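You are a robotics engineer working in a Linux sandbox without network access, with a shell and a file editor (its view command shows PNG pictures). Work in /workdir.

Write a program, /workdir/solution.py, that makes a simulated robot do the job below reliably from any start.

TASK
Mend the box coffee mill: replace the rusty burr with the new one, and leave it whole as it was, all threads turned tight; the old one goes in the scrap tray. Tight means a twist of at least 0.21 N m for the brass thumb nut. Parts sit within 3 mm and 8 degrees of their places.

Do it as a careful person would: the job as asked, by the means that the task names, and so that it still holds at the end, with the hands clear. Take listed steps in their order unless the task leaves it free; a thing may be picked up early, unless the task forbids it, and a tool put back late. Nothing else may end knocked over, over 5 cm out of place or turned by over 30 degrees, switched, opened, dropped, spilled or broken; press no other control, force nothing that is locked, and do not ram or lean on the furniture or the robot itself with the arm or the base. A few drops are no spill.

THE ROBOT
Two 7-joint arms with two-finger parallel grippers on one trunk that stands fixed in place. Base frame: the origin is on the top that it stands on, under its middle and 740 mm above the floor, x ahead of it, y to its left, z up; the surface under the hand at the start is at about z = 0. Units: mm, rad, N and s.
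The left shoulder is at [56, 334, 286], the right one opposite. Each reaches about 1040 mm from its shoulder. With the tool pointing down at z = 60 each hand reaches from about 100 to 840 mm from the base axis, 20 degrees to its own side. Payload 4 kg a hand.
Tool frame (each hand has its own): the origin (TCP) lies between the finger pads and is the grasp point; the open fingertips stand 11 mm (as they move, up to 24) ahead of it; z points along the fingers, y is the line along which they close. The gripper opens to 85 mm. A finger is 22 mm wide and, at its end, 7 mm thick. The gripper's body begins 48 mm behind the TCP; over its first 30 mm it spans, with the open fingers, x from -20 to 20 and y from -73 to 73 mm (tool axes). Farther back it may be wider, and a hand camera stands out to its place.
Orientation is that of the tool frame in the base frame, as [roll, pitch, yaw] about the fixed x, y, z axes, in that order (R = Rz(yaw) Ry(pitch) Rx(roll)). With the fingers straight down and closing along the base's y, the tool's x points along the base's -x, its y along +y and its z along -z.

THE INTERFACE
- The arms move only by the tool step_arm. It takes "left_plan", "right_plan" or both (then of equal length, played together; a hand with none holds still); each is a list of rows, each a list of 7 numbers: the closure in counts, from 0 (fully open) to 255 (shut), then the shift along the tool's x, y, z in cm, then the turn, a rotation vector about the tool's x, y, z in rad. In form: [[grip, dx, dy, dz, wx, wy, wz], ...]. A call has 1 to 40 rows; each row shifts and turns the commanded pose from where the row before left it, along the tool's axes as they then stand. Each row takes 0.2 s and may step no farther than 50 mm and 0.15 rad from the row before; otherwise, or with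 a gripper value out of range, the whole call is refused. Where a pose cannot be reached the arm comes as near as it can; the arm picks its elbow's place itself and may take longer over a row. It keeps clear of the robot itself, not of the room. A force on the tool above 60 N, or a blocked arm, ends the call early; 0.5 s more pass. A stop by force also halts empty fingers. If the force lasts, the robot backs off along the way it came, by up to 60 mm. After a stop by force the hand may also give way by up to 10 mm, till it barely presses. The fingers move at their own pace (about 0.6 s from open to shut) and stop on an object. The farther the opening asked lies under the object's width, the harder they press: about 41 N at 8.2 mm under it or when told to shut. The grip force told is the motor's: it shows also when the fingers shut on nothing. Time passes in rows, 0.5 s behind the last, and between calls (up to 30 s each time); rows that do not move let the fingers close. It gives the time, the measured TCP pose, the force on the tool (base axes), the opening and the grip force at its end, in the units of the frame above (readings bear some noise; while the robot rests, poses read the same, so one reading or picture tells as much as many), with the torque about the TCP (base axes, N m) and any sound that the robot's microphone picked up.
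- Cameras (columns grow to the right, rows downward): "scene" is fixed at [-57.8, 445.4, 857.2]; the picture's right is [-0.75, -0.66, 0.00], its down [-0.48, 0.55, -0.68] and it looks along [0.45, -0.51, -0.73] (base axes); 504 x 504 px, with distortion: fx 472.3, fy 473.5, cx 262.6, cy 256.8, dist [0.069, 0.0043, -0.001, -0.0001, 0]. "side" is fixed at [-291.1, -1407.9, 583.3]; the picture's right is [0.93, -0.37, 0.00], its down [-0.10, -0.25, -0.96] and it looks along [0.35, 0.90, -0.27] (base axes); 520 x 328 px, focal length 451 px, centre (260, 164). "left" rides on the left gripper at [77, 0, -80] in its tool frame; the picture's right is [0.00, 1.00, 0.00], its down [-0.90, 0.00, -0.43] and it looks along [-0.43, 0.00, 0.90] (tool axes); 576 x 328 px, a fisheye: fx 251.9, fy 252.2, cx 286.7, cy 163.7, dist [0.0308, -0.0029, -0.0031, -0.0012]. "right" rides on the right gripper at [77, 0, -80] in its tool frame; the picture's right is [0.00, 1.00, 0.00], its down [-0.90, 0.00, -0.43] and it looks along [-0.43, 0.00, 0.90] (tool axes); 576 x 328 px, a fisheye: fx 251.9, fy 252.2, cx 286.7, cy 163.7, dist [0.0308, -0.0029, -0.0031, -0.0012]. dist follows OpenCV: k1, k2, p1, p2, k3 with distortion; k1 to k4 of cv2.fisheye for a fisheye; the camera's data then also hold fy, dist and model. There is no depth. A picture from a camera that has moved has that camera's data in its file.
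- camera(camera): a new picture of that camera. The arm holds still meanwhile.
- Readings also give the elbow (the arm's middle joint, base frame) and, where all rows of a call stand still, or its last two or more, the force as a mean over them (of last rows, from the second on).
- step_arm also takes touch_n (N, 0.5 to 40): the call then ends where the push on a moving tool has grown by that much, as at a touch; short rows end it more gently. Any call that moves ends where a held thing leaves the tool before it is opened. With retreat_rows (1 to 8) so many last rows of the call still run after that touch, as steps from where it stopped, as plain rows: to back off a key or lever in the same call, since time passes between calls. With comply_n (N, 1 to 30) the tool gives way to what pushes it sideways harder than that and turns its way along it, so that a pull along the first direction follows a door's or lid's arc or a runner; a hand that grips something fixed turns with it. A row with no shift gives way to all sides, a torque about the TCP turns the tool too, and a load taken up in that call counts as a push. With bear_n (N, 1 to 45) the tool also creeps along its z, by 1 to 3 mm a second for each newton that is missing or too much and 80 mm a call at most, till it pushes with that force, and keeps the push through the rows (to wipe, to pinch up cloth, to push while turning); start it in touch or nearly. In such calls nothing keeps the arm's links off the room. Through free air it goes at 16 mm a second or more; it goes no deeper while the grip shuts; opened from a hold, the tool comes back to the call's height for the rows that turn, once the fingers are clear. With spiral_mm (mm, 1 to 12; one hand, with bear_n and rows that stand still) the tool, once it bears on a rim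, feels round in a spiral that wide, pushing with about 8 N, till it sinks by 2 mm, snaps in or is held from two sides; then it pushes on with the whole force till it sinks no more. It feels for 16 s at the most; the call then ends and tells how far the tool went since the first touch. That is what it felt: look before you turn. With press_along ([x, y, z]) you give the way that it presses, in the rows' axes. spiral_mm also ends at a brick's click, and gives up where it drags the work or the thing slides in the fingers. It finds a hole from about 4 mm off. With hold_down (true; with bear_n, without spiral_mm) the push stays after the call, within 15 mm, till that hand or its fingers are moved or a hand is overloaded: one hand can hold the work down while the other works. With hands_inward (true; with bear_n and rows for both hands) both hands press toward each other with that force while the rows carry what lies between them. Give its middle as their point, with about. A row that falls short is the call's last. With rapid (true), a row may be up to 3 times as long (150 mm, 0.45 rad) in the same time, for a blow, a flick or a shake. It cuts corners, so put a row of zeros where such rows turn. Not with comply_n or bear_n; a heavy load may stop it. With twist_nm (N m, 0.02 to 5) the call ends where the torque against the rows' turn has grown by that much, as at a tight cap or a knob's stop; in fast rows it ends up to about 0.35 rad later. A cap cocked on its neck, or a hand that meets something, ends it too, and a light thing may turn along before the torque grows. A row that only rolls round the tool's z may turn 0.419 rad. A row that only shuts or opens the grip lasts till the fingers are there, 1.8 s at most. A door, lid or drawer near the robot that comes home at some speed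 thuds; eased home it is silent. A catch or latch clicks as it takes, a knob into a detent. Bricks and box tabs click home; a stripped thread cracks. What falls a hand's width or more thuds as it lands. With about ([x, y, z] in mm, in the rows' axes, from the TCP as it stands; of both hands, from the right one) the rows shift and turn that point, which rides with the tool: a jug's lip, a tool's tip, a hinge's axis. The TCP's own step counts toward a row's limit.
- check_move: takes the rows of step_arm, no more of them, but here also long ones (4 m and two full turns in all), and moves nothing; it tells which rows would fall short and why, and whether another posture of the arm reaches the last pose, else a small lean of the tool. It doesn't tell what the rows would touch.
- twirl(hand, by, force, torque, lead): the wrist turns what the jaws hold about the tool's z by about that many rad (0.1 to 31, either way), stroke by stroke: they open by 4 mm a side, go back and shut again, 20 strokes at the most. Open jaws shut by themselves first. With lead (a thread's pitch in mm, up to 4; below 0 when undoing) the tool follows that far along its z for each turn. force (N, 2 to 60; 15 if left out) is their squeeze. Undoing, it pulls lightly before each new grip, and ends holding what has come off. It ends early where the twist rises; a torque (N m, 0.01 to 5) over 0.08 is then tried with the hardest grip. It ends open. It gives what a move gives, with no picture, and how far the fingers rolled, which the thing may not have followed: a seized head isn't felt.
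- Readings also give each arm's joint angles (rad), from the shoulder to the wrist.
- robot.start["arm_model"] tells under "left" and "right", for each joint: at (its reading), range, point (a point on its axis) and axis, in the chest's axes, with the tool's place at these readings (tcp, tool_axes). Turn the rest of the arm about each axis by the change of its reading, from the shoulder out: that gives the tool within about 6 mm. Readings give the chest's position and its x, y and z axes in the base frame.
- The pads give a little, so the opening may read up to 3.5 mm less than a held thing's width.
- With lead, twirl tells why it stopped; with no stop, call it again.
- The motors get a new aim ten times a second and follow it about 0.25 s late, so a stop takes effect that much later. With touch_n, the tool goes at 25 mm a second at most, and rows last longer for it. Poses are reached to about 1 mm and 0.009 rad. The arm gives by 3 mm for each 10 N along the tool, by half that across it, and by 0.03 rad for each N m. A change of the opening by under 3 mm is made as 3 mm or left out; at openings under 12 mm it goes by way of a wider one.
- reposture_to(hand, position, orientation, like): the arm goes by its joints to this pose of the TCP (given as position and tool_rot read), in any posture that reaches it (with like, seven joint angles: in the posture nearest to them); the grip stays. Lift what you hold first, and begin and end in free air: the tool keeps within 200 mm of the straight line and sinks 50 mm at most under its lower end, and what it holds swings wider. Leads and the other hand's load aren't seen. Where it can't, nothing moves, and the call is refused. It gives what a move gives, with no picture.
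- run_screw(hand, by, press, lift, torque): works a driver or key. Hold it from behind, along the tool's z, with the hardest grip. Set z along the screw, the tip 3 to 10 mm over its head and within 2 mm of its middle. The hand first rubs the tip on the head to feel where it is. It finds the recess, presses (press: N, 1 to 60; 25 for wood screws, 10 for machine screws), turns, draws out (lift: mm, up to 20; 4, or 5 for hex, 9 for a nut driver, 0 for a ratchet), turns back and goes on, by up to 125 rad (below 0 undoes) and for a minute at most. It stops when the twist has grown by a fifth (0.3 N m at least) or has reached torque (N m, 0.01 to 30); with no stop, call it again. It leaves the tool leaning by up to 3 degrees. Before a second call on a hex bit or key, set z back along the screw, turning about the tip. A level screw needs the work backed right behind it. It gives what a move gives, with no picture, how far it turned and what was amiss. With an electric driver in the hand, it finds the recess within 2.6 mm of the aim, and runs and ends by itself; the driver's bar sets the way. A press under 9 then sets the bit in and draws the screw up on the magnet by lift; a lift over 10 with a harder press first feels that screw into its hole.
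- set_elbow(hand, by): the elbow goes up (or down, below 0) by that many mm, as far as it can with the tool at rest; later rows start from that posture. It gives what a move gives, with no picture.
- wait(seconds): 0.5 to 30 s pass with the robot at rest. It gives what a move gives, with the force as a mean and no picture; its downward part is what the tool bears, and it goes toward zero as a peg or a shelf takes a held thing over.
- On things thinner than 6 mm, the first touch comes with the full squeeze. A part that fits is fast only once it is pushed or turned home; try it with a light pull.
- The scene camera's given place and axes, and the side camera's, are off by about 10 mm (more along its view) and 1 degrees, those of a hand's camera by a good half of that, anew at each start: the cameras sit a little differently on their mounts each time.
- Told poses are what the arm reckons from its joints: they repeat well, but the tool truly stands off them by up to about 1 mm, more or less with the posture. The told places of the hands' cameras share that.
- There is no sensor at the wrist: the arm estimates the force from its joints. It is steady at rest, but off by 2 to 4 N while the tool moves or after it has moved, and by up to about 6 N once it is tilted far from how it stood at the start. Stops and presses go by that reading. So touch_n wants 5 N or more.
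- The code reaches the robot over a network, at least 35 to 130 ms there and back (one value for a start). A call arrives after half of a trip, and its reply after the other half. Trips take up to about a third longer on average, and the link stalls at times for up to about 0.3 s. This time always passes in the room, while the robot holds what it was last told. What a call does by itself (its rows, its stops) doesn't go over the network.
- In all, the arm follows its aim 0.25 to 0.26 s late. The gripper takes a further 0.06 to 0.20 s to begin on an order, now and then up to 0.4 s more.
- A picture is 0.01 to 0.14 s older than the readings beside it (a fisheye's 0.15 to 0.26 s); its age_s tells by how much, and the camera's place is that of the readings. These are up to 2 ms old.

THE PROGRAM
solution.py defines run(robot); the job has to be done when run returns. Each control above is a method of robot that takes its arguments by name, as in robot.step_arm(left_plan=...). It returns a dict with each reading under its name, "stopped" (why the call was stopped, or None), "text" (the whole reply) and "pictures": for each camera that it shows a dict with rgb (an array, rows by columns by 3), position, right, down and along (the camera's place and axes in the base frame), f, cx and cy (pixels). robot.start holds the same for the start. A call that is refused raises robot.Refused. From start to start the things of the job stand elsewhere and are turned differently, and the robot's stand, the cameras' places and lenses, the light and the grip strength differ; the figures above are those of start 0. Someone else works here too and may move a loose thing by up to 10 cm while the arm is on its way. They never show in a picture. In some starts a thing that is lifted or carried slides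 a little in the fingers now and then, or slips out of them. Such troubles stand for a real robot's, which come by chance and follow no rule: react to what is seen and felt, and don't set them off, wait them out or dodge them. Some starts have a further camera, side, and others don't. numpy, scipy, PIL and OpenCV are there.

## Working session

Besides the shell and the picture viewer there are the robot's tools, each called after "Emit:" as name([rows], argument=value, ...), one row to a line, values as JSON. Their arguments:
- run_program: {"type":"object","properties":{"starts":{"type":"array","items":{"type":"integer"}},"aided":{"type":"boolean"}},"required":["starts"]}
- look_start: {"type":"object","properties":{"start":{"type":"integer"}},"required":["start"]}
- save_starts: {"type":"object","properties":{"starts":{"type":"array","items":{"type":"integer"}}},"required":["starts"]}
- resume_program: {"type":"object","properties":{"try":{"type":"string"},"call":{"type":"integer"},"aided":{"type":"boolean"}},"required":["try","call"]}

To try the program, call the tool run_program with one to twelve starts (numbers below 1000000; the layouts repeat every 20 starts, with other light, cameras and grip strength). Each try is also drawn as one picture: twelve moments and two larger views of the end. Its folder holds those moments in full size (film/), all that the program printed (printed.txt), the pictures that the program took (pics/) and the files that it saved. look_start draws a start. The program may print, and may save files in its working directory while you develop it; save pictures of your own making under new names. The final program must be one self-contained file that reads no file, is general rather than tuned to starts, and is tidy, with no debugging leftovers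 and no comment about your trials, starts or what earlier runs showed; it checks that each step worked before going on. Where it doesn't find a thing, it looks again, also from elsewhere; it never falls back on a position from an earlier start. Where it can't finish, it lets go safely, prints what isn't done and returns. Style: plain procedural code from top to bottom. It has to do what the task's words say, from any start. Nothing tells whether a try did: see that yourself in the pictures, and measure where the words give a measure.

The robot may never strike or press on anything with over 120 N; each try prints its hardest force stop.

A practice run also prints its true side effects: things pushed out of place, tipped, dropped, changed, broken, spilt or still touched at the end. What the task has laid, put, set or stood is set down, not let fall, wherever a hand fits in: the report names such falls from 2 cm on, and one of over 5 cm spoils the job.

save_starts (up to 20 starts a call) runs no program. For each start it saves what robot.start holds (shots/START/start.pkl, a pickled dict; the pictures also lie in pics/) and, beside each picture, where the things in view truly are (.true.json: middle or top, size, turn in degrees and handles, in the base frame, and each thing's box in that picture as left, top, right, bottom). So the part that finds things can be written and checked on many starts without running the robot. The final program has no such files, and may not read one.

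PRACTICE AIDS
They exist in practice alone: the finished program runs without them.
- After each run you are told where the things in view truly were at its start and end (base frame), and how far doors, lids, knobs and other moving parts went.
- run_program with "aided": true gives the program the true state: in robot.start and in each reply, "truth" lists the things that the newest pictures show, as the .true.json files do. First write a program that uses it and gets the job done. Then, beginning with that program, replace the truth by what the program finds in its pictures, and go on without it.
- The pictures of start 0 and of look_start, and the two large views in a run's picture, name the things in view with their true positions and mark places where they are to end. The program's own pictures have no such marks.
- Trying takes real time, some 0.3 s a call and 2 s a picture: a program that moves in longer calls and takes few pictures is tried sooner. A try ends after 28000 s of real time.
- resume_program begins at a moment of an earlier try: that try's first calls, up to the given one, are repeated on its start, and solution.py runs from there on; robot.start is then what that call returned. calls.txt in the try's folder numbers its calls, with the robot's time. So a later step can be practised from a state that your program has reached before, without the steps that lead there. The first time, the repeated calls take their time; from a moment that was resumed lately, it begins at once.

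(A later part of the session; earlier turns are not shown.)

View /tmp/a.png

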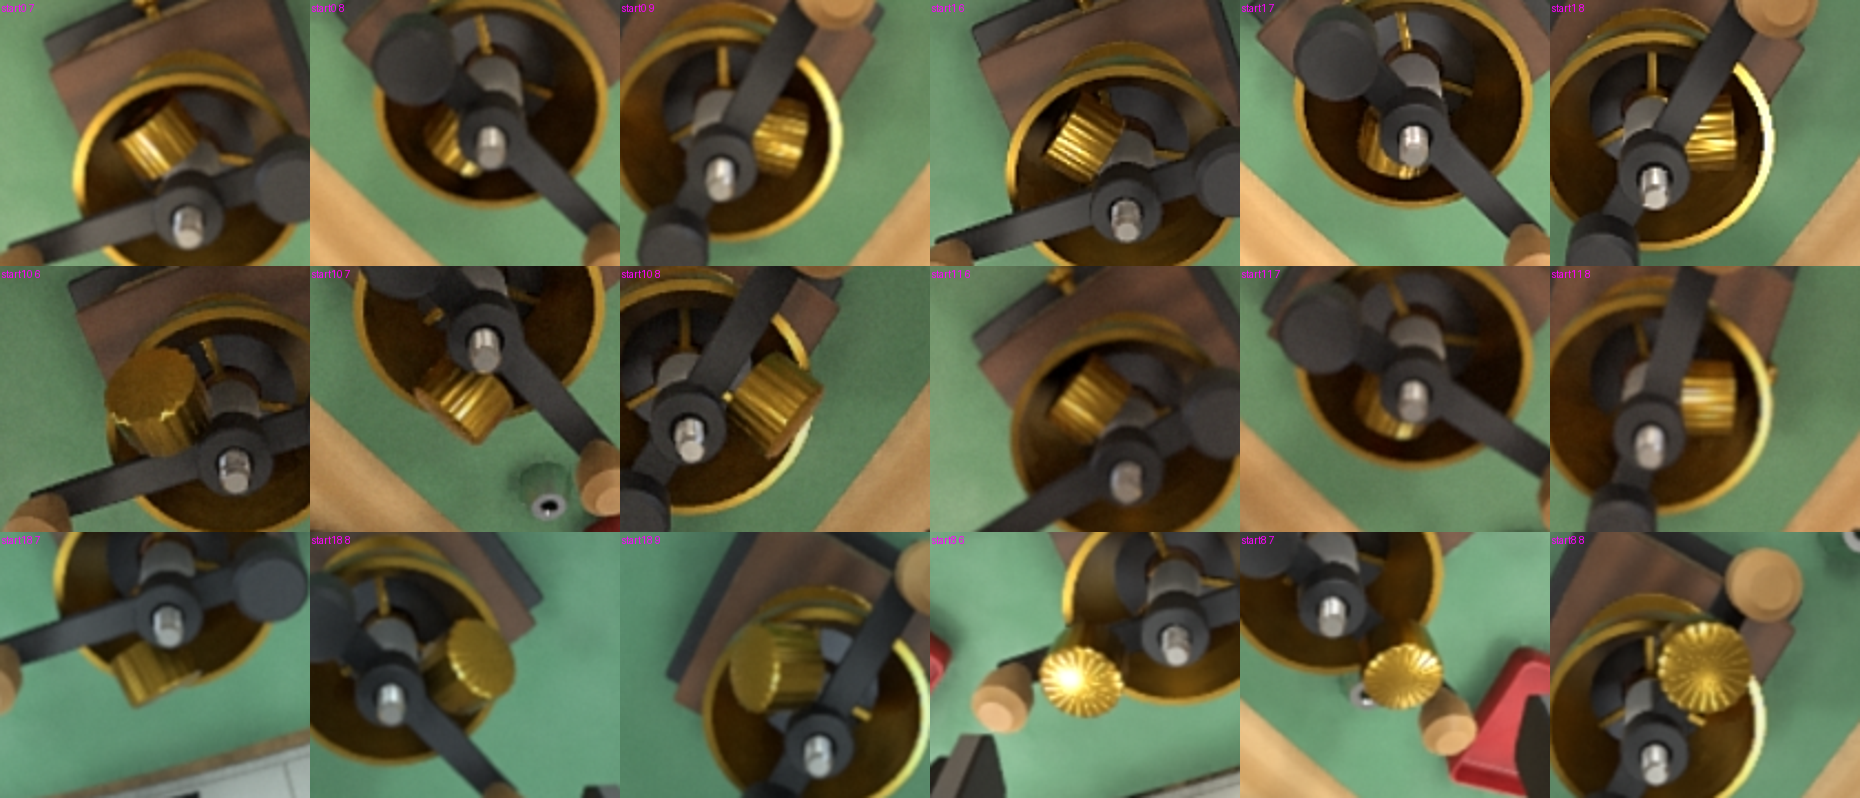

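```bash
cd /workdir && cat build.sh && wc -l src/*.py && cat src/p1_shapes.py src/p2_pictures.py
```

```text
#!/bin/bash
cd /workdir/src; cat p1_shapes.py p2_pictures.py p3_arm.py p4_find.py p5_job.py > main.py
if [ "$1" = final ]; then cp main.py ../solution.py; else cat main.py tail.py $1 > ../solution.py; fi
python -m pyflakes main.py 2>/dev/null; python -c "import ast;ast.parse(open('../solution.py').read())"; wc -l ../solution.py
   239 src/aided.py
    31 src/drops.py
  1312 src/main.py
   172 src/p1_shapes.py
   180 src/p2_pictures.py
   220 src/p3_arm.py
   262 src/p4_find.py
   478 src/p5_job.py
    68 src/tail.py
  2962 total
"""Replace the rusty burr of the box coffee mill, with the right arm and its hand camera.

Lengths are in mm, angles in degrees unless they say otherwise. A pose is (position, rotation matrix).
Each thing has a small solid model, which is matched to the edges in the pictures and keeps the hand off it.
"""
import cv2
import numpy as np
from scipy.optimize import least_squares
from scipy.spatial.transform import Rotation

UP = np.array([0.0, 0.0, 1.0])
BOARD_TOP = 8.0
TRAY_FLOOR = 12.0
SHAFT_TOP = 160.0

S = {}  # what the program knows as it goes


# ---------------------------------------------------------------- shapes

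def turn(axis, degrees):
    return Rotation.from_euler(axis, degrees, degrees=True).as_matrix()


def heading(direction):
    return np.degrees(np.arctan2(direction[1], direction[0]))


def tilt_of(pose):
    return np.degrees(np.arccos(np.clip(pose[1][2, 2], -1, 1)))


def wrap(angle, period=360.0):
    return (angle + period / 2) % period - period / 2


def apart(a, b):
    return np.hypot(a[0] - b[0], a[1] - b[1])


def at_height(point, z):
    return np.array([point[0], point[1], z], float)


def placed(pose, points):
    return points @ pose[1].T + pose[0]


def lathe(profile, x=0.0):
    """A solid of revolution about an upright axis at x, from its closed outline of (radius, height)."""
    profile = np.array(profile, float)
    outline = np.where(profile[:, :1] == 0, profile - [30, 0], profile)
    mask = np.zeros((int(profile[:, 1].max() + 70) * 4, int(profile[:, 0].max() + 70) * 4), np.uint8)
    cv2.fillPoly(mask, [np.round((outline + 30) * 4).astype(np.int32)], 1)
    depth = cv2.distanceTransform(1 - mask, cv2.DIST_L2, 5) - cv2.distanceTransform(mask, cv2.DIST_L2, 5)
    return {'profile': profile, 'depth': depth / 4, 'pose': (np.array([x, 0, 0]), np.eye(3))}


def block(xs, ys, zs, yaw=0.0):
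    low, high = np.array([xs, ys, zs], float).T
    return {'half': abs(high - low) / 2, 'pose': (turn('z', yaw) @ (low + high) / 2, turn('z', yaw))}


BURR = [lathe([(4.5, 0), (17.6, 0), (11.2, 24), (4.7, 24)])]
SHAPES = {
    'mill': [block((-62, 62), (-62, 62), (0, 8)), block((-50, 50), (-50, 50), (8, 56)),
             lathe([(0, 56), (36, 56), (36, 58), (0, 58)]), lathe([(0, 58), (3.9, 58), (3.9, 152), (0, 152)])],
    'tray': [block((-55, 55), (side * 42, side * 44.5), (0, 23.5)) for side in (-1, 1)]
            + [block((side * 52, side * 55), (-42, 42), (0, 23.5)) for side in (-1, 1)],
    'old burr': BURR,
    'new burr': BURR,
    'ring': [lathe([(21, 0), (28, 0), (28, 26), (12.2, 26)])],
    'hopper': [lathe([(25.2, 0), (28, 0), (33.5, 8), (37.2, 18), (39.3, 28), (40, 36),
                      (36.8, 36), (36.2, 28), (34, 18), (30.3, 8)]),
               lathe([(5, 0), (9.4, 0), (9.4, 10), (5, 10)])]
              + [block((9.4, 25), (-1.6, 1.6), (0, 3), yaw) for yaw in (0, 120, 240)],
    'sleeve': [lathe([(4.6, 0), (10, 0), (10, 32), (4.6, 32)])],
    'crank': [lathe([(4.3, 0), (11, 0), (11, 14), (4.3, 14)]), lathe([(0, 0), (12, 0), (12, 18), (0, 18)], -33),
              block((9, 70), (-6, 6), (1, 5)), block((-23, -9), (-6, 6), (1, 5)),
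              lathe([(0, 5), (6.5, 5), (10.3, 25.5), (6.2, 30), (0, 30)], 63.7)],
    'nut': [lathe([(4.5, 0), (13.6, 0), (13.6, 17.3), (0, 17.3), (0, 14), (4.5, 14)])],
}


def distance(shape, pose, points):
    """How far the points lie outside the shape at this pose; below 0 inside."""
    points, nearest = (points - pose[0]) @ pose[1], np.inf
    for solid in shape:
        local = (points - solid['pose'][0]) @ solid['pose'][1]
        if 'half' in solid:
            over = abs(local) - solid['half']
            gap = np.linalg.norm(np.maximum(over, 0), axis=-1) + np.minimum(over.max(axis=-1), 0)
        else:
            rows, columns = solid['depth'].shape
            row = np.clip((local[..., 2] + 30) * 4 + 0.5, 0, rows - 1).astype(int)
            column = np.minimum((np.hypot(local[..., 0], local[..., 1]) + 30) * 4 + 0.5, columns - 1).astype(int)
            gap = solid['depth'][row, column]
        nearest = np.minimum(nearest, gap)
    return nearest


def line(start, end, spacing):
    length = np.linalg.norm(end - start)
    count = max(1, int(length / spacing))
    points = start + np.outer((np.arange(count) + 0.5) / count, end - start)
    return np.hstack([points, np.tile((end - start) / length, (count, 1))])


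def lathe_edges(profile, eye, spacing):
    """The sharp circles of a solid of revolution and its outline as seen from the eye."""
    edges = []
    for before, (r, z), after in zip(np.roll(profile, 1, axis=0), profile, np.roll(profile, -1, axis=0)):
        if r == 0:
            continue
        back, on = [r, z] - before, after - [r, z]
        a = np.linspace(0, 2 * np.pi, max(12, int(2 * np.pi * r / spacing)), endpoint=False)
        circle = np.stack([r * np.cos(a), r * np.sin(a), z + 0 * a, -np.sin(a), np.cos(a), 0 * a], axis=1)
        outward = eye[0] * np.cos(a) + eye[1] * np.sin(a) - r
        facing = [side[1] * outward - side[0] * (eye[2] - z) for side in (back, on)]
        sharp = back @ on < 0.8 * np.linalg.norm(back) * np.linalg.norm(on)
        edges.append(circle[sharp | (facing[0] * facing[1] < 0)])
        cosine = (r + on[0] / on[1] * (eye[2] - z)) / (np.hypot(eye[0], eye[1]) + 1e-6) if abs(on[1]) > 3 else 1
        for side in (-1, 1) if abs(cosine) < 1 else ():
            out = turn('z', heading(eye) + side * np.degrees(np.arccos(cosine)))[:, 0]
            edges.append(line(r * out + z * UP, after[0] * out + after[1] * UP, spacing))
    return edges


def all_edges(shape, eye=1000 * UP, spacing=4.0):
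    """Points along a shape's edges and their directions, in its own frame."""
    points, directions = [], []
    for solid in shape:
        if 'half' in solid:
            edges = [line(solid['half'] * np.roll([-1, a, b], axis), solid['half'] * np.roll([1, a, b], axis), spacing)
                     for axis in range(3) for a in (-1, 1) for b in (-1, 1)]
        else:
            edges = lathe_edges(solid['profile'], (eye - solid['pose'][0]) @ solid['pose'][1], spacing)
        edges = np.vstack(edges)
        points.append(placed(solid['pose'], edges[:, :3]))
        directions.append(edges[:, 3:] @ solid['pose'][1].T)
    return np.vstack(points), np.vstack(directions)


def visible_edges(shape, pose, eye, others=(), spacing=2.0):
    """Those edges that neither the thing itself nor the others, given as (shape, pose), hide from the eye."""
    points, directions = all_edges(shape, (eye - pose[0]) @ pose[1], spacing)
    starts = placed(pose, points)
    rays = (eye - starts) / np.linalg.norm(eye - starts, axis=1, keepdims=True)
    free = np.ones(len(points), bool)
    for steps in np.split(np.r_[np.arange(0.0, 6, 0.5), np.arange(6, 60, 1.5), np.arange(60, 160, 3)], [4, 20]):
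        for other, place in [(shape, pose), *others]:
            probes = starts[free, None] + steps[:, None] * rays[free, None]
            free[free] = distance(other, place, probes).min(axis=1) > -0.45
    return points[free], directions[free]


def fingertip(opening):
    """How far the fingertips stand ahead of the TCP."""
    return np.sqrt(57 ** 2 - (opening / 2 - 6) ** 2) - 33


def finger_shape(opening):
    """The fingers and their links at this opening, in the tool frame."""
    tip, inner = fingertip(opening), opening / 2
    return [block(xs, (side * ys[0], side * ys[1]), zs) for side in (-1, 1) for xs, ys, zs in (
        ((-11, 11), (inner, inner + 7.5), (tip - 38, tip)),
        ((-8, 8), (inner + 7, inner + 15), (tip - 38, tip - 8)),
        ((-19, 19), (inner, inner + 34), (tip - 72, tip - 38)))]


HAND_BODY = [block((-20, 20), (-65, 65), (-80, -48)), block((-38, 38), (-55, 55), (-150, -80)),
             block((40, 100), (-22, 22), (-120, -65)), block((-48, 48), (-48, 48), (-350, -150))]


# ---------------------------------------------------------------- pictures

def mounted(view, mount):
    """The camera's true place and axes: the told ones, corrected by a shift and a turn (rad) of its mount."""
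    return view['position'] + view['axes'] @ mount[:3], view['axes'] @ Rotation.from_rotvec(mount[3:]).as_matrix()


def eye_of(view):
    return mounted(view, S['mount'])[0]


def project(view, points, mount=None):
    eye, axes = mounted(view, S['mount'] if mount is None else mount)
    local = (points - eye) @ axes
    aside = np.hypot(local[..., 0], local[..., 1]) + 1e-9
    angle = np.minimum(np.arctan2(aside, local[..., 2]), 1.4)
    radius = angle * np.polyval([*view['dist'][::-1], 1], angle * angle)
    return local[..., :2] * (radius / aside)[..., None] * view['focal'] + view['centre']


def unproject(view, pixels, z):
    """The points at height z that these pixels show."""
    eye, axes = mounted(view, S['mount'])
    flat = (pixels - view['centre']) / view['focal']
    radius = angle = np.linalg.norm(flat, axis=-1, keepdims=True) + 1e-9
    for _ in range(4):
        angle = radius / np.polyval([*view['dist'][::-1], 1], angle * angle)
    rays = np.concatenate([flat / radius * np.sin(angle), np.cos(angle)], axis=-1) @ axes.T
    return eye + rays * (z - eye[2]) / np.minimum(rays[..., 2:], -0.05)


def sample(image, pixels):
    flat = pixels.reshape(-1, 2).astype(np.float32)
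    padded = np.vstack([flat, np.zeros((-len(flat) % 1000, 2), np.float32)]).reshape(-1, 1000, 2)
    values = cv2.remap(image, padded, None, cv2.INTER_LINEAR, borderValue=0)
    return values.reshape(-1, *image.shape[2:])[:len(flat)].reshape(pixels.shape[:-1] + image.shape[2:])


def covered(view, shape, pose, margin):
    """The pixels that a shape covers, with a margin of so many pixels."""
    mask = np.zeros(view['pixels'].shape[:2], np.uint8)
    for solid in shape:
        corners = project(view, placed(pose, all_edges([solid])[0]))
        cv2.fillConvexPoly(mask, cv2.convexHull(corners.round().astype(np.int32)), 1)
    return cv2.dilate(mask, np.ones((2 * margin + 1, 2 * margin + 1), np.uint8)) > 0


def edge_field(colours, blur):
    """Per pixel the colour gradient's doubled angle, as two numbers, and its square."""
    smooth = cv2.GaussianBlur(colours, (0, 0), blur)
    gx, gy = (cv2.Scharr(smooth, -1, *order, scale=blur / 32) for order in ((1, 0), (0, 1)))
    return np.dstack([(gx * gx - gy * gy).sum(axis=2), (2 * gx * gy).sum(axis=2), (gx * gx + gy * gy).sum(axis=2)])


def make_view(picture, tool, opening):
    """A picture with its camera, the pixels that the fingers leave clear, its tints beside the board's, its edges."""
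    rgb = picture['rgb'].astype(np.float32)
    view = {'position': np.array(picture['position']), 'dist': list(picture['dist']),
            'axes': Rotation.from_matrix(np.array([picture[k] for k in ('right', 'down', 'along')]).T).as_matrix(),
            'focal': np.array([picture['f'], picture['fy']]), 'centre': np.array([picture['cx'], picture['cy']]),
            'pixels': np.dstack(np.meshgrid(np.arange(rgb.shape[1]), np.arange(rgb.shape[0])))}
    lit = np.linalg.norm((view['pixels'] - view['centre']) / view['focal'], axis=2) < 1.1
    lit[-26:] = False  # the palm may show at the lower edge
    fingers = covered(view, finger_shape(opening), tool, 3 if S['mount'].any() else 20)
    view['clear'] = (lit & ~fingers).astype(np.float32)
    smooth = cv2.GaussianBlur(rgb, (0, 0), 1.0) + 6
    greenish = (smooth[..., 1] > 1.15 * smooth[..., 0]) & (smooth[..., 1] > 1.05 * smooth[..., 2])
    board = np.median(smooth[greenish], axis=0) if greenish.any() else np.array([90.0, 140, 100], np.float32)
    tint = np.log(smooth / board)
    view['redness'], view['blueness'] = tint[..., 0] - tint[..., 1], tint[..., 2] - tint[..., 1]
    view['light'] = tint[..., 1]
    view['green'] = (np.hypot(view['redness'], view['blueness']) < 0.22) & (view['light'] > -1.0)
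    colours = np.log(rgb + 0.15 * board[1])
    colours -= 0.5 * colours.mean(axis=2, keepdims=True)
    view['fine'], view['coarse'] = edge_field(colours, 0.9), edge_field(colours, 2.0)
    return view


# ---------------------------------------------------------------- matching models to pictures

FAINT = 0.022 ** 2


def normals(view, points, directions):
    along = project(view, points + 0.2 * directions) - project(view, points - 0.2 * directions)
    return along[:, ::-1] * [1, -1] / (np.linalg.norm(along, axis=1, keepdims=True) + 1e-9)


def across(field, normal):
    """How much more the colours change along the normal than across it."""
    nx, ny = normal[..., 0], normal[..., 1]
    return field[..., 0] * (nx * nx - ny * ny) + field[..., 1] * 2 * nx * ny


def match(view, points, directions, shifts=np.zeros((1, 3)), scale='fine'):
    """For each shift of the edge points, the share of them that lie on a like edge of the picture."""
    pixels = project(view, points + shifts[:, None])
    field, clear = sample(view[scale], pixels), sample(view['clear'], pixels)
    agreement = across(field, normals(view, points, directions)) / (field[..., 2] + FAINT)
    return (agreement * clear).sum(axis=1) / np.maximum(clear.sum(axis=1), 0.5 * len(points) + 1)


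def snap(view, points, directions, reach):
    """For each edge point the nearby picture edge: its pixel, its normal and a weight."""
    pixels, normal = project(view, points), normals(view, points, directions)
    steps = np.arange(-reach - 0.5, reach + 0.6, 0.5)
    probes = pixels[:, None] + steps[:, None] * normal[:, None]
    strength = np.sqrt(np.maximum(across(sample(view['fine'], probes), normal[:, None]), 0))
    left, middle, right = strength[:, :-2], strength[:, 1:-1], strength[:, 2:]
    quality = (middle > left) * (middle >= right) * middle ** 2 / (middle ** 2 + 2 * FAINT)
    best = np.arange(len(points)), (quality / (1 + (steps[1:-1] / reach) ** 2)).argmax(axis=1)
    offset = steps[1:-1][best[1]] + 0.25 * (right - left)[best] / np.maximum((2 * middle - left - right)[best], 1e-6)
    weight = quality[best] * (sample(view['clear'], probes).min(axis=1) > 0.5)
    return pixels + np.clip(offset, -reach, reach)[:, None] * normal, normal, weight


def shifted(pose, change):
    """The pose moved by three lengths and turned about its own origin by three angles, along the base's axes."""
    return pose[0] + change[:3], Rotation.from_rotvec(np.radians(change[3:])).as_matrix() @ pose[1]


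def refine(views, shape, pose, freedom, others=(), reaches=(3.0, 2.0, 1.5), hints=None):
    """Fit a pose to the views. Each row of freedom is a change of the pose that is about likely.

    Hints are the poses at which the single views seem to show the thing; with them the camera's mount is fitted too.
    """
    freedom, start, told = np.array(freedom, float), pose, S['mount']
    amounts = np.zeros(len(freedom) + (6 if hints else 0))

    def unpack(values):
        mount = told + values[-6:] * [5, 5, 5, 0.01, 0.01, 0.01] if hints else told
        return shifted(start, values[:len(freedom)] @ freedom), mount

    def misses(values):
        now, mount = unpack(values)
        gaps = np.concatenate([weight * ((project(view, placed(now, points), mount) - pixels) * normal).sum(axis=1)
                               for view, (points, _), (pixels, normal, weight) in zip(views, edges, found)])
        return np.concatenate([gaps / (1 + (3 * gaps / reach) ** 2) ** 0.25, values])

    edges = [visible_edges(shape, pose, eye_of(view), others) for view in views]
    if min(len(points) for points, _ in edges) < 8:
        return pose
    seeming = hints or [pose] * len(views)
    for reach in reaches:
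        found = [snap(view, placed(seen, points), directions @ seen[1].T, reach)
                 for view, seen, (points, directions) in zip(views, seeming, edges)]
        amounts = least_squares(misses, amounts, max_nfev=15, ftol=1e-4).x
        pose, S['mount'] = unpack(amounts)
        seeming = [pose] * len(views)
    return pose


def likeness(view, shape, pose, others=()):
    points, directions = visible_edges(shape, pose, eye_of(view), others)
    return match(view, placed(pose, points), directions @ pose[1].T)[0] if len(points) >= 8 else 0.0


SLIDING = np.diag([3.0, 3, 0.3, 0.1, 0.1, 5])
COCKED = np.diag([1.0, 1, 3, 8, 8, 5])


def search(view, shape, pose, radius, yaws=(0,), others=(), freedom=SLIDING):
    """The likeness and pose of the best match within a level radius of a pose, turned by any of the yaws."""
    step = np.linalg.norm(eye_of(view) - pose[0]) / 120
    ticks = np.arange(-(radius // step), radius // step + 1) * step
    shifts = np.array([[x, y, 0] for x in ticks for y in ticks if np.hypot(x, y) <= radius])
    tries = []
    for yaw in yaws:
        turned = pose[0], turn('z', yaw) @ pose[1]
        points, directions = visible_edges(shape, turned, eye_of(view), others, 2.5 * step)
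        if len(points) >= 8:
            scores = match(view, placed(turned, points), directions @ turned[1].T, shifts, 'coarse')
            tries.append((scores.max(), pose[0] + shifts[scores.argmax()], turned[1]))
    best = 0.0, pose
    for _, *rough in sorted(tries, key=lambda entry: -entry[0])[:3]:
        fitted = refine([view], shape, rough, freedom, others, (4.0, 3.0, 2.0, 1.5))
        best = max(best, (likeness(view, shape, fitted, others), fitted), key=lambda entry: entry[0])
    return best
```

```bash
cd /workdir && cat src/p3_arm.py src/p4_find.py
```

```text
# ---------------------------------------------------------------- the arm

SHOULDER = np.array([60.0, -335.0, 286.0])
UPPER_ARM, FOREARM, HAND = 421.0, 314.0, 310.0
STILL = [0.0] * 6


class Slipped(Exception):
    """The held part has left the fingers."""


class Stuck(Exception):
    """The job cannot go on."""


def tool_axes(yaw, lean):
    """Fingers down, turned by yaw about the vertical and leaning so that the camera comes over them."""
    return turn('z', yaw) @ np.diag([-1.0, 1, -1]) @ turn('y', lean)


def tool_pose(hand='right'):
    return np.array(S['read'][hand + '_position']), Rotation.from_euler('xyz', S['read'][hand + '_tool_rot']).as_matrix()


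def held_pose(tool=None):
    position, axes = tool or tool_pose()
    return position + axes @ S['grasp'][0], axes @ S['grasp'][1]


def send(rows, **options):
    """Play rows and keep track of the commanded pose. Tells whether they ran to their end."""
    closure = int(np.clip(round((85.2 - S['opening']) * 3), 0, 255))
    plan = [[closure, *map(float, row)] for row in rows]
    reply = S['read'] = S['robot'].step_arm(right_plan=plan, **options)
    (position, axes), swing = S['aim'], 0.0
    for row in rows:
        turned = axes @ Rotation.from_rotvec(row[3:]).as_matrix()
        swing += wrap(heading(turned[:, 1]) - heading(axes[:, 1]))
        position, axes = position + axes @ row[:3] * 10, turned
    whole = not reply['stopped'] and 'out of reach' not in reply['text']
    if whole and 'bear_n' not in options:
        S['aim'] = position, axes
    else:
        S['aim'], S['fixes'] = tool_pose(), 0
    midway = S['yaw'] + swing / 2
    S['yaw'] = midway + wrap(heading(S['aim'][1][:, 1]) - 90 - midway)
    S['lean'] = np.degrees(np.arctan2(S['aim'][1][2, 0], -S['aim'][1][2, 2]))
    if S['held'] and reply['right_width'] < S['held_width'] - 3:
        S['at'][S['held']], S['held'] = held_pose(), None
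        raise Slipped()
    return whole


def trim_aim():
    """In free air, average the measured poses into the reckoned commanded one, which drifts at each stop."""
    (position, axes), (measured, measured_axes) = S['aim'], tool_pose()
    S['fixes'] += 1
    gain = 1.0 if np.linalg.norm(measured - position) > 2 else max(1 / (S['fixes'] + 0.5), 0.2)
    twist = Rotation.from_matrix(axes.T @ measured_axes).as_rotvec()
    S['aim'] = position + gain * (measured - position), axes @ Rotation.from_rotvec(gain * twist).as_matrix()


def stations(start, goal, pace):
    """The (position, yaw, lean) after each row of a straight move at so many mm a row."""
    count = int(max(np.linalg.norm(goal[0] - start[0]) / pace, np.hypot(goal[1] - start[1], goal[2] - start[2]) / 7.5)) + 1
    return [[a + (b - a) * (i + 1) / count for a, b in zip(start, goal)] for i in range(count)]


def move(*legs, **options):
    """Go along legs of (position, yaw, lean, mm a row) and come to rest. Tells whether it got there."""
    (position, axes), rows = S['aim'], []
    start = position, S['yaw'], S['lean']
    for *goal, pace in legs:
        for point, yaw, lean in stations(start, goal, pace):
            turned = tool_axes(yaw, lean)
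            rows.append([*axes.T @ (point - position) / 10, *Rotation.from_matrix(axes.T @ turned).as_rotvec()])
            position, axes = point, turned
        start = goal
    rows.append(STILL)
    whole = all(send(rows[i:i + 40], **options) for i in range(0, len(rows), 40))
    if whole and not options:
        trim_aim()
    return whole


def straight(position, pace, **options):
    return move((position, S['yaw'], S['lean'], pace), **options)


def roll(radians, **options):
    count = int(abs(radians) / 0.41) + 1
    return send([[0, 0, 0, 0, 0, radians / count]] * count, **options)


def set_opening(opening):
    S['opening'] = opening
    send([STILL])
    return S['read']['right_width']


def look():
    picture = S['robot'].camera(camera='right')['pictures']['right']
    return make_view(picture, tool_pose(), S['read']['right_width'])


def park_left_arm():
    position, axes = tool_pose('left')
    way = np.array([350.0, 580, 400]) - position
    count = int(np.linalg.norm(way) / 45) + 1
    S['read'] = S['robot'].step_arm(left_plan=[[0, *map(float, axes.T @ way / count / 10), 0, 0, 0]] * count)


# ---------------------------------------------------------------- room to move

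def things(*but):
    return [(SHAPES[name], pose) for name, pose in S['at'].items() if name not in but]


def hand_points(opening):
    grids = []
    for solid in finger_shape(opening) + HAND_BODY:
        ticks = [np.linspace(-half, half, int(half / (6 + solid['half'].min() / 4)) + 2) for half in solid['half']]
        grids.append(placed(solid['pose'], np.stack(np.meshgrid(*ticks), axis=-1).reshape(-1, 3)))
    return np.vstack(grids)


def room(points, *but):
    """How far the points keep from the known things and from whatever stands behind the board."""
    behind = np.maximum(S['far_edge'] + 10 + 0.3 * points[:, 2] - points[:, 0], points[:, 2] - 290).min()
    near = [(shape, pose, points[np.linalg.norm(points - pose[0], axis=1) < 200]) for shape, pose in things(*but)]
    return min([behind] + [distance(*entry).min() for entry in near if len(entry[2])])


def reachable(position, yaw, lean, slack=0):
    """Whether the wrist is within the arm's reach and stays bent, wherever the elbow goes; a straight one may flip."""
    along = tool_axes(yaw, lean)[:, 2]
    wrist = position - HAND * along - SHOULDER
    span = np.linalg.norm(wrist)
    if not 280 - slack < span < 712 + slack:
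        return False
    forearm = np.arccos((FOREARM ** 2 + span ** 2 - UPPER_ARM ** 2) / (2 * FOREARM * span))
    return 10 - slack / 3 < np.degrees(np.arccos(along @ wrist / span) - forearm) < 105


def hand_yaws(position, wanted, step=10.0):
    """The yaws that the wrist can take at a position, a step apart, the nearest to the wanted one first."""
    top = min(heading(position - SHOULDER) - 25, 40)
    yaws = wanted + step * np.arange(-36, 37)
    return sorted(yaws[(yaws < top) & (yaws > top - 295)], key=lambda yaw: abs(yaw - wanted))


def tool_at(point, yaw, lean, offset):
    """The (position, yaw, lean) of the tool that brings an offset in its own frame to the point."""
    return point - tool_axes(yaw, lean) @ offset, yaw, lean


def best_yaw(point, yaws, lean, offset, opening, *but):
    """The first of the yaws that is in reach and leaves the hand enough room, else the roomiest."""
    points, best = hand_points(opening), (-np.inf, None)
    for yaw in yaws:
        position = tool_at(point, yaw, lean, offset)[0]
        if reachable(position, yaw, lean) and reachable(position + 60 * UP, yaw, lean):
            gap = room(placed((position, tool_axes(yaw, lean)), points), *but)
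            best = max(best, (min(gap, 8) - 0.04 * abs(yaw - yaws[0]), yaw), key=lambda entry: entry[0])
            if gap > 8:
                break
    if best[1] is None:
        raise Stuck(f'the place {point[:2].round()} is out of reach')
    return best[1]


def ways_across(position, yaw, lean, lowest):
    """Level ways to over a position, the low ones first: straight, turning first or last, or with the hand upright."""
    for z in [lowest] + [z for z in (130, 170, 220, 270, 320) if z > lowest]:
        here, there = at_height(S['aim'][0], z), at_height(position, z)
        start, end = (here, S['yaw'], S['lean']), (there, yaw, lean)
        yield [start, end]
        yield [start, (here, yaw, lean), end]
        yield [start, (there, S['yaw'], S['lean']), end]
        if not S['held'] or z > 200:
            yield [start, (here, S['yaw'], 0), (there, yaw, 0), end]


def way_is_free(points, way):
    passed = [station for start, goal in zip(way, way[1:]) for station in stations(start, goal, 20)][:-1]
    return (all(reachable(*station, slack=15) for station in passed)
            and all(room(placed((at, tool_axes(yaw, lean)), points)) > 9 for at, yaw, lean in passed))


def untwist():
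    """High over the board, bring the arm back into its plain posture, with the elbow up."""
    straight(at_height(S['aim'][0], 340), 25)
    orientation = Rotation.from_matrix(tool_axes(-90, 0)).as_euler('xyz').tolist()
    try:
        S['read'] = S['robot'].reposture_to(hand='right', position=[*S['middle'][:2].tolist(), 360.0],
                                            orientation=orientation, like=[0.9, 0.2, 0, 1.5, 0, 1.5, 0.7])
    except S['robot'].Refused:
        return
    S['aim'], S['fixes'] = tool_pose(), 0
    S.update(yaw=wrap(heading(S['aim'][1][:, 1])) - 90, lean=0.0)


def travel(position, yaw, lean):
    """Go up, across by the lowest way that is free and in reach, and down."""
    points = hand_points(max(S['opening'], S['read']['right_width']))
    if S['held']:
        points = np.vstack([points, placed(S['grasp'], all_edges(SHAPES[S['held']], spacing=8)[0])])
    rising, pace = (15, 25) if S['held'] else (35, 40)
    for attempt in range(3):
        if attempt == 2 or (S['read']['right_joint angles'][5] < 0 and not S['held']):
            untwist()
        lowest = max(S['aim'][0][2], position[2])
        ways = list(ways_across(position, yaw, lean, max(lowest, 230) if attempt else lowest))
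        detour = next(way for way in ways if len(way) == 4 and way[0][0][2] > 200)
        way = detour if attempt == 1 else next((way for way in ways if way_is_free(points, way)), detour)
        if move((*way[0], rising), *[(*corner, pace) for corner in way[1:]], (position, yaw, lean, pace)):
            return
    raise Stuck(f'the way to {position.round()} is barred')


# ---------------------------------------------------------------- finding things

# seat: height of its foot on the mill. width: across the grip. lean, back, up: the tool's lean and the TCP's place
# from the foot; the lean keeps the palm off the shaft. rests: the tilts at which it can lie. seen: the least likeness
# that shows it on the shaft.
PARTS = {
    'nut': dict(seat=148, width=28, lean=0, back=0, up=31, rests=(0, 90, 180), seen=0.4),
    'crank': dict(seat=134, width=22, lean=0, back=0, up=27.5, rests=(0, 90, -90), seen=0.4),
    'sleeve': dict(seat=102, width=20, lean=0, back=0, up=38, rests=(0, 90), seen=0.45),
    'hopper': dict(seat=92, width=80, lean=0, back=0, up=31, rests=(0, 180), seen=0.5),
    'ring': dict(seat=66, width=56, lean=44, back=4, up=24.5, rests=(0, 90, 180), seen=0.62),
    'old burr': dict(seat=66, width=37, lean=44, back=8, up=26.5, rests=(0, 105, 180), seen=0.28),
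    'new burr': dict(seat=66, width=37, lean=44, back=8, up=26.5, rests=(0, 105, 180), seen=0.28),
}
CAMERA = np.array([77.0, 0, -80])
SEEN = 0.45  # the least likeness that counts as having found a thing


def stack_shape():
    """The mill with the round solids of the parts on its shaft."""
    return SHAPES['mill'] + [{**solid, 'pose': ((S['seats'][name] - BOARD_TOP) * UP, np.eye(3))}
                             for name in S['stack'] for solid in SHAPES[name][:2 if name == 'hopper' else 1]]


def in_hand():
    return [(SHAPES[S['held']], held_pose())] if S['held'] else []


def on_board(points, margin):
    centre, half, axes = S['board']
    return (abs((points[..., :2] - centre) @ axes) < half - margin).all(axis=-1)


def in_tray(point, margin=0):
    return 'tray' in S['at'] and (abs((point - S['at']['tray'][0]) @ S['at']['tray'][1])[:2] < [52 - margin, 42 - margin]).all()


def floor_under(point):
    return TRAY_FLOOR if in_tray(point) else BOARD_TOP if on_board(point, 0) else 0.0


def look_down_on(point, height, wanted=None):
    """A picture from straight above the point, with the camera at about this height."""
    point = at_height(point, height)
    for nearer in (0, 40, 80, 140):
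        spot = point + nearer * (at_height(S['middle'], height) - point) / (apart(S['middle'], point) + 1)
        yaws = [yaw for yaw in hand_yaws(spot, S['yaw'] if wanted is None else wanted, 15)
                if reachable(*tool_at(spot, yaw, 25, CAMERA)) and reachable(*tool_at(spot + 60 * UP, yaw, 25, CAMERA))]
        if yaws:
            yaw = best_yaw(spot, yaws, 25, CAMERA, 85)
            S['opening'] = S['opening'] if S['held'] else 85
            travel(*tool_at(spot, yaw, 25, CAMERA))
            break
    return look()


def opened(view, mask, size):
    """The clear part of a mask, without specks and slivers under so many pixels."""
    return cv2.morphologyEx((mask & (view['clear'] > 0)).astype(np.uint8), cv2.MORPH_OPEN, np.ones((size, size), np.uint8))


def patches(view, mask, z):
    """The middles of the mask's patches, taken to lie at height z, with their areas; the largest first."""
    _, _, stats, middles = cv2.connectedComponentsWithStats(opened(view, mask, 3))
    points = unproject(view, middles[1:], z)
    areas = stats[1:, cv2.CC_STAT_AREA] * (np.linalg.norm(points - eye_of(view), axis=1) / view['focal'][0]) ** 2
    return [(points[i], areas[i]) for i in np.argsort(-areas) if areas[i] > 60]


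def red(view):
    return ((view['redness'] > 1.0) & (view['blueness'] > 0.1)) | ((view['redness'] > 0.7) & (view['blueness'] > 0.25))


def strangers(view):
    """The places on the board where the picture shows something that the known things don't explain."""
    ground = unproject(view, view['pixels'], BOARD_TOP)
    odd = ~view['green'] & ~red(view) & on_board(ground, 6)
    odd &= np.linalg.norm(ground - eye_of(view), axis=2) < 1.9 * eye_of(view)[2]
    for shape, pose in things() + in_hand():
        odd &= ~covered(view, shape, pose, 4)
    return [point for point, _ in patches(view, odd, 25)]


def find_board(view):
    outlines = cv2.findContours(opened(view, view['green'], 5), cv2.RETR_EXTERNAL, cv2.CHAIN_APPROX_NONE)[0]
    if not outlines or max(map(cv2.contourArea, outlines)) < 5000:
        return False
    points = unproject(view, max(outlines, key=cv2.contourArea)[:, 0], BOARD_TOP)[:, :2]
    centre, size, yaw = box = cv2.minAreaRect(points.astype(np.float32))
    S['board'] = np.array(centre), np.array(size) / 2, turn('z', yaw)[:2, :2]
    S['far_edge'] = cv2.boxPoints(box)[:, 0].max()
    return True


def set_mill(pose):
    """Note where the mill stands, and with it the parts on its shaft."""
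    before = S['at'].get('mill', pose)
    yaw = heading(before[1][:, 0])
    swing = wrap(heading(pose[1][:, 0]) - yaw, 90)
    S['at']['mill'] = at_height(pose[0], BOARD_TOP), turn('z', yaw + swing)
    for name in S['stack']:
        foot, axes = S['at'].get(name, (S['seats'][name] * UP, pose[1]))
        S['at'][name] = at_height(pose[0], foot[2]), turn('z', swing) @ axes


def spot_mill(view):
    """Look for the mill all over a picture."""
    for point, area in patches(view, ~view['green'] & ~red(view) & on_board(unproject(view, view['pixels'], 40), 0), 50)[:3]:
        if area > 4000:
            score, pose = search(view, stack_shape(), (at_height(point, BOARD_TOP), np.eye(3)), 55, range(0, 90, 10), in_hand())
            if score > SEEN:
                set_mill(pose)
                return True
    return False


def spot_tray(view):
    """Look for the tray all over a picture."""
    for point, area in patches(view, red(view) & on_board(unproject(view, view['pixels'], 20), -60), 20)[:2]:
        if area > 2500:
            score, pose = search(view, SHAPES['tray'], (at_height(point, BOARD_TOP), np.eye(3)), 35, range(0, 180, 10), in_hand())
            if score > 0.3:
                S['at']['tray'] = at_height(pose[0], BOARD_TOP), pose[1]
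                return True
    return False


def overviews(first):
    """Pictures from high up: over one point, and then along the board."""
    yield look_down_on(first, 420)
    for y, yaw in ((-20, 0), (150, -90), (-200, -90), (0, -180)):
        yield look_down_on(np.array([S['middle'][0], y, 0]), 420, yaw)


def seek(spot, name):
    if not any(spot(view) for view in overviews(S['at'][name][0] if name in S['at'] else S['middle'])):
        raise Stuck(f'the {name} is not to be seen')


def check_mill(view):
    """Bring the mill's pose up to date from a near picture. Tells whether it still stood where it was thought to."""
    before = S['at']['mill']
    score, pose = search(view, stack_shape(), before, 15, (0,), in_hand())
    if S['held'] and score > 0.25 and apart(pose[0], before[0]) < 3:
        return True
    if score > SEEN:
        set_mill(pose)
    else:
        seek(spot_mill, 'mill')
    return score > SEEN and apart(pose[0], before[0]) < 6


def check_on_shaft(view, name, axes, heights=None):
    """Measure a part on the shaft, at its seat or at any of these heights. Tells whether it is there."""
    middle, mill_axes = S['at']['mill']
    others = [(SHAPES[other], S['at'][other]) for other in ('mill', *S['stack']) if other != name]
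    yaws = {'crank': range(-180, 180, 8), 'hopper': range(-60, 60, 6)}.get(name, (0,))
    upright = turn('z', heading(axes[:, 0]))
    found = [search(view, SHAPES[name], (at_height(middle, z), upright), 3 if name == 'ring' else 0, yaws, others,
                    SLIDING if heights is None else COCKED) for z in heights or [S['seats'][name]]]
    score, pose = max(found, key=lambda entry: entry[0])
    if score < PARTS[name]['seen'] or apart(pose[0], middle) > 6:
        return False
    if heights is None:
        pose = at_height(pose[0] if name == 'ring' else middle, S['seats'][name]), turn('z', heading(pose[1][:, 0]))
    S['at'][name] = pose
    if len(yaws) > 1:
        S['headings'].setdefault(name, heading(pose[1][:, 0]) - heading(mill_axes[:, 0]))
    return True


def find_on_shaft(view, name, axes):
    """Look for a part at its seat, and then jammed higher up the shaft."""
    return check_on_shaft(view, name, axes) or check_on_shaft(view, name, axes, range(int(S['seats'][name]) + 4, 162, 5))


def stands_out(view, shape, pose, others):
    """Whether a shape covers other colours than the board's and the tray's, and has those around it."""
    body, floor, clear = covered(view, shape, pose, 0), view['green'] | red(view), view['clear'] > 0
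    rim = covered(view, shape, pose, 6) & ~covered(view, shape, pose, 3)
    for other in others:
        rim &= ~covered(view, *other, 0)
    return (~floor)[body & clear].sum() > 0.2 * (body & clear).sum() and floor[rim & clear].sum() >= 0.4 * (rim & clear).sum()


def recognise(view, name, guess, radius):
    """The likeness and pose of a loose part near a guessed pose, tried in each way that it can lie."""
    shape, best = SHAPES[name], (0.0, None)
    points = all_edges(shape)[0]
    others = [entry for entry in things(name) if apart(entry[1][0], guess[0]) < 160]
    for tilt in PARTS[name]['rests']:
        axes = turn('z', heading(guess[1][:, 0])) @ turn('x', tilt)
        pose = at_height(guess[0], floor_under(guess[0]) - (points @ axes.T)[:, 2].min()), axes
        yaws = range(-180, 180, 10) if name == 'crank' or tilt % 180 else range(-60, 60, 6) if name == 'hopper' else (0,)
        score, pose = search(view, shape, pose, radius, yaws, others)
        if room(placed(pose, points), name) > -4 and stands_out(view, shape, pose, others):
            best = max(best, (score - (0.04 if tilt else 0), pose), key=lambda entry: entry[0])
        if best[0] > 0.72:
            break
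    return best


def hunt(name):
    """Find a part that isn't where it was thought to be: on the shaft, or among the strange things on the board."""
    last, axes = S['at'].pop(name, (S['middle'], np.eye(3)))
    if name in S['stack']:
        S['stack'].remove(name)
    if apart(last, S['at']['mill'][0]) < 25:
        S['opening'] = 85
        travel(at_height(S['at']['mill'][0], 215), -90, 0)
        view = look()
        if check_mill(view) and find_on_shaft(view, name, axes):
            S['stack'].append(name)
            return
    tried = []
    for overview in overviews(last):
        for point in sorted(strangers(overview), key=lambda point: apart(point, last))[:4]:
            if all(apart(point, other) > 15 for other in tried):
                tried.append(point)
                score, pose = recognise(look_down_on(point, 190), name, (point, axes), 35)
                if score > SEEN:
                    S['at'][name] = pose
                    return
    raise Stuck(f'the {name} is not to be seen')


def calibrate(views):
    """Look at the mill from several sides and fit the camera's mount, so that all views agree."""
    for shift, yaw, lean in (([0, -80, 245], 0, 0), ([0, -10, 215], -90, 40), ([0, 0, 225], -90, 0), ([0, 0, 215], -180, 0)):
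        travel(at_height(S['at']['mill'][0], 0) + shift, yaw, lean)
        views.append(look())
    found = [search(view, stack_shape(), S['at']['mill'], 25) for view in views]
    if min(score for score, _ in found) < SEEN:
        return False
    set_mill(refine(views, stack_shape(), S['at']['mill'], np.diag([10, 10, 0.5, 0.1, 0.1, 5]),
                    reaches=(6, 5, 4, 4, 3, 3, 2, 2, 2, 1.5, 1.5), hints=[pose for _, pose in found]))
    agreement = min(likeness(view, stack_shape(), S['at']['mill']) for view in views)
    return agreement > SEEN and check_on_shaft(views[-2], 'crank', np.eye(3))


def survey():
    """Find the board, the mill and its parts, the tray and the new burr."""
    for _ in range(3):
        S['mount'] = np.zeros(6)
        overview = next((view for view in overviews(S['middle']) if find_board(view) and spot_mill(view)), None)
        if overview is None:
            raise Stuck('the mill is not to be seen')
        if calibrate([overview]):
            break
    else:
        raise Stuck('the pictures of the mill do not agree')
    find_board(overview)
    if not spot_tray(overview):
        seek(spot_tray, 'tray')
    found = [recognise(overview, 'new burr', (point, np.eye(3)), 15) for point in strangers(overview)[:6]]
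    score, pose = max(found, key=lambda entry: entry[0], default=(0, None))
    if score > 0.3 and tilt_of(pose) < 30:
        S['at']['new burr'] = pose
    else:
        hunt('new burr')
```

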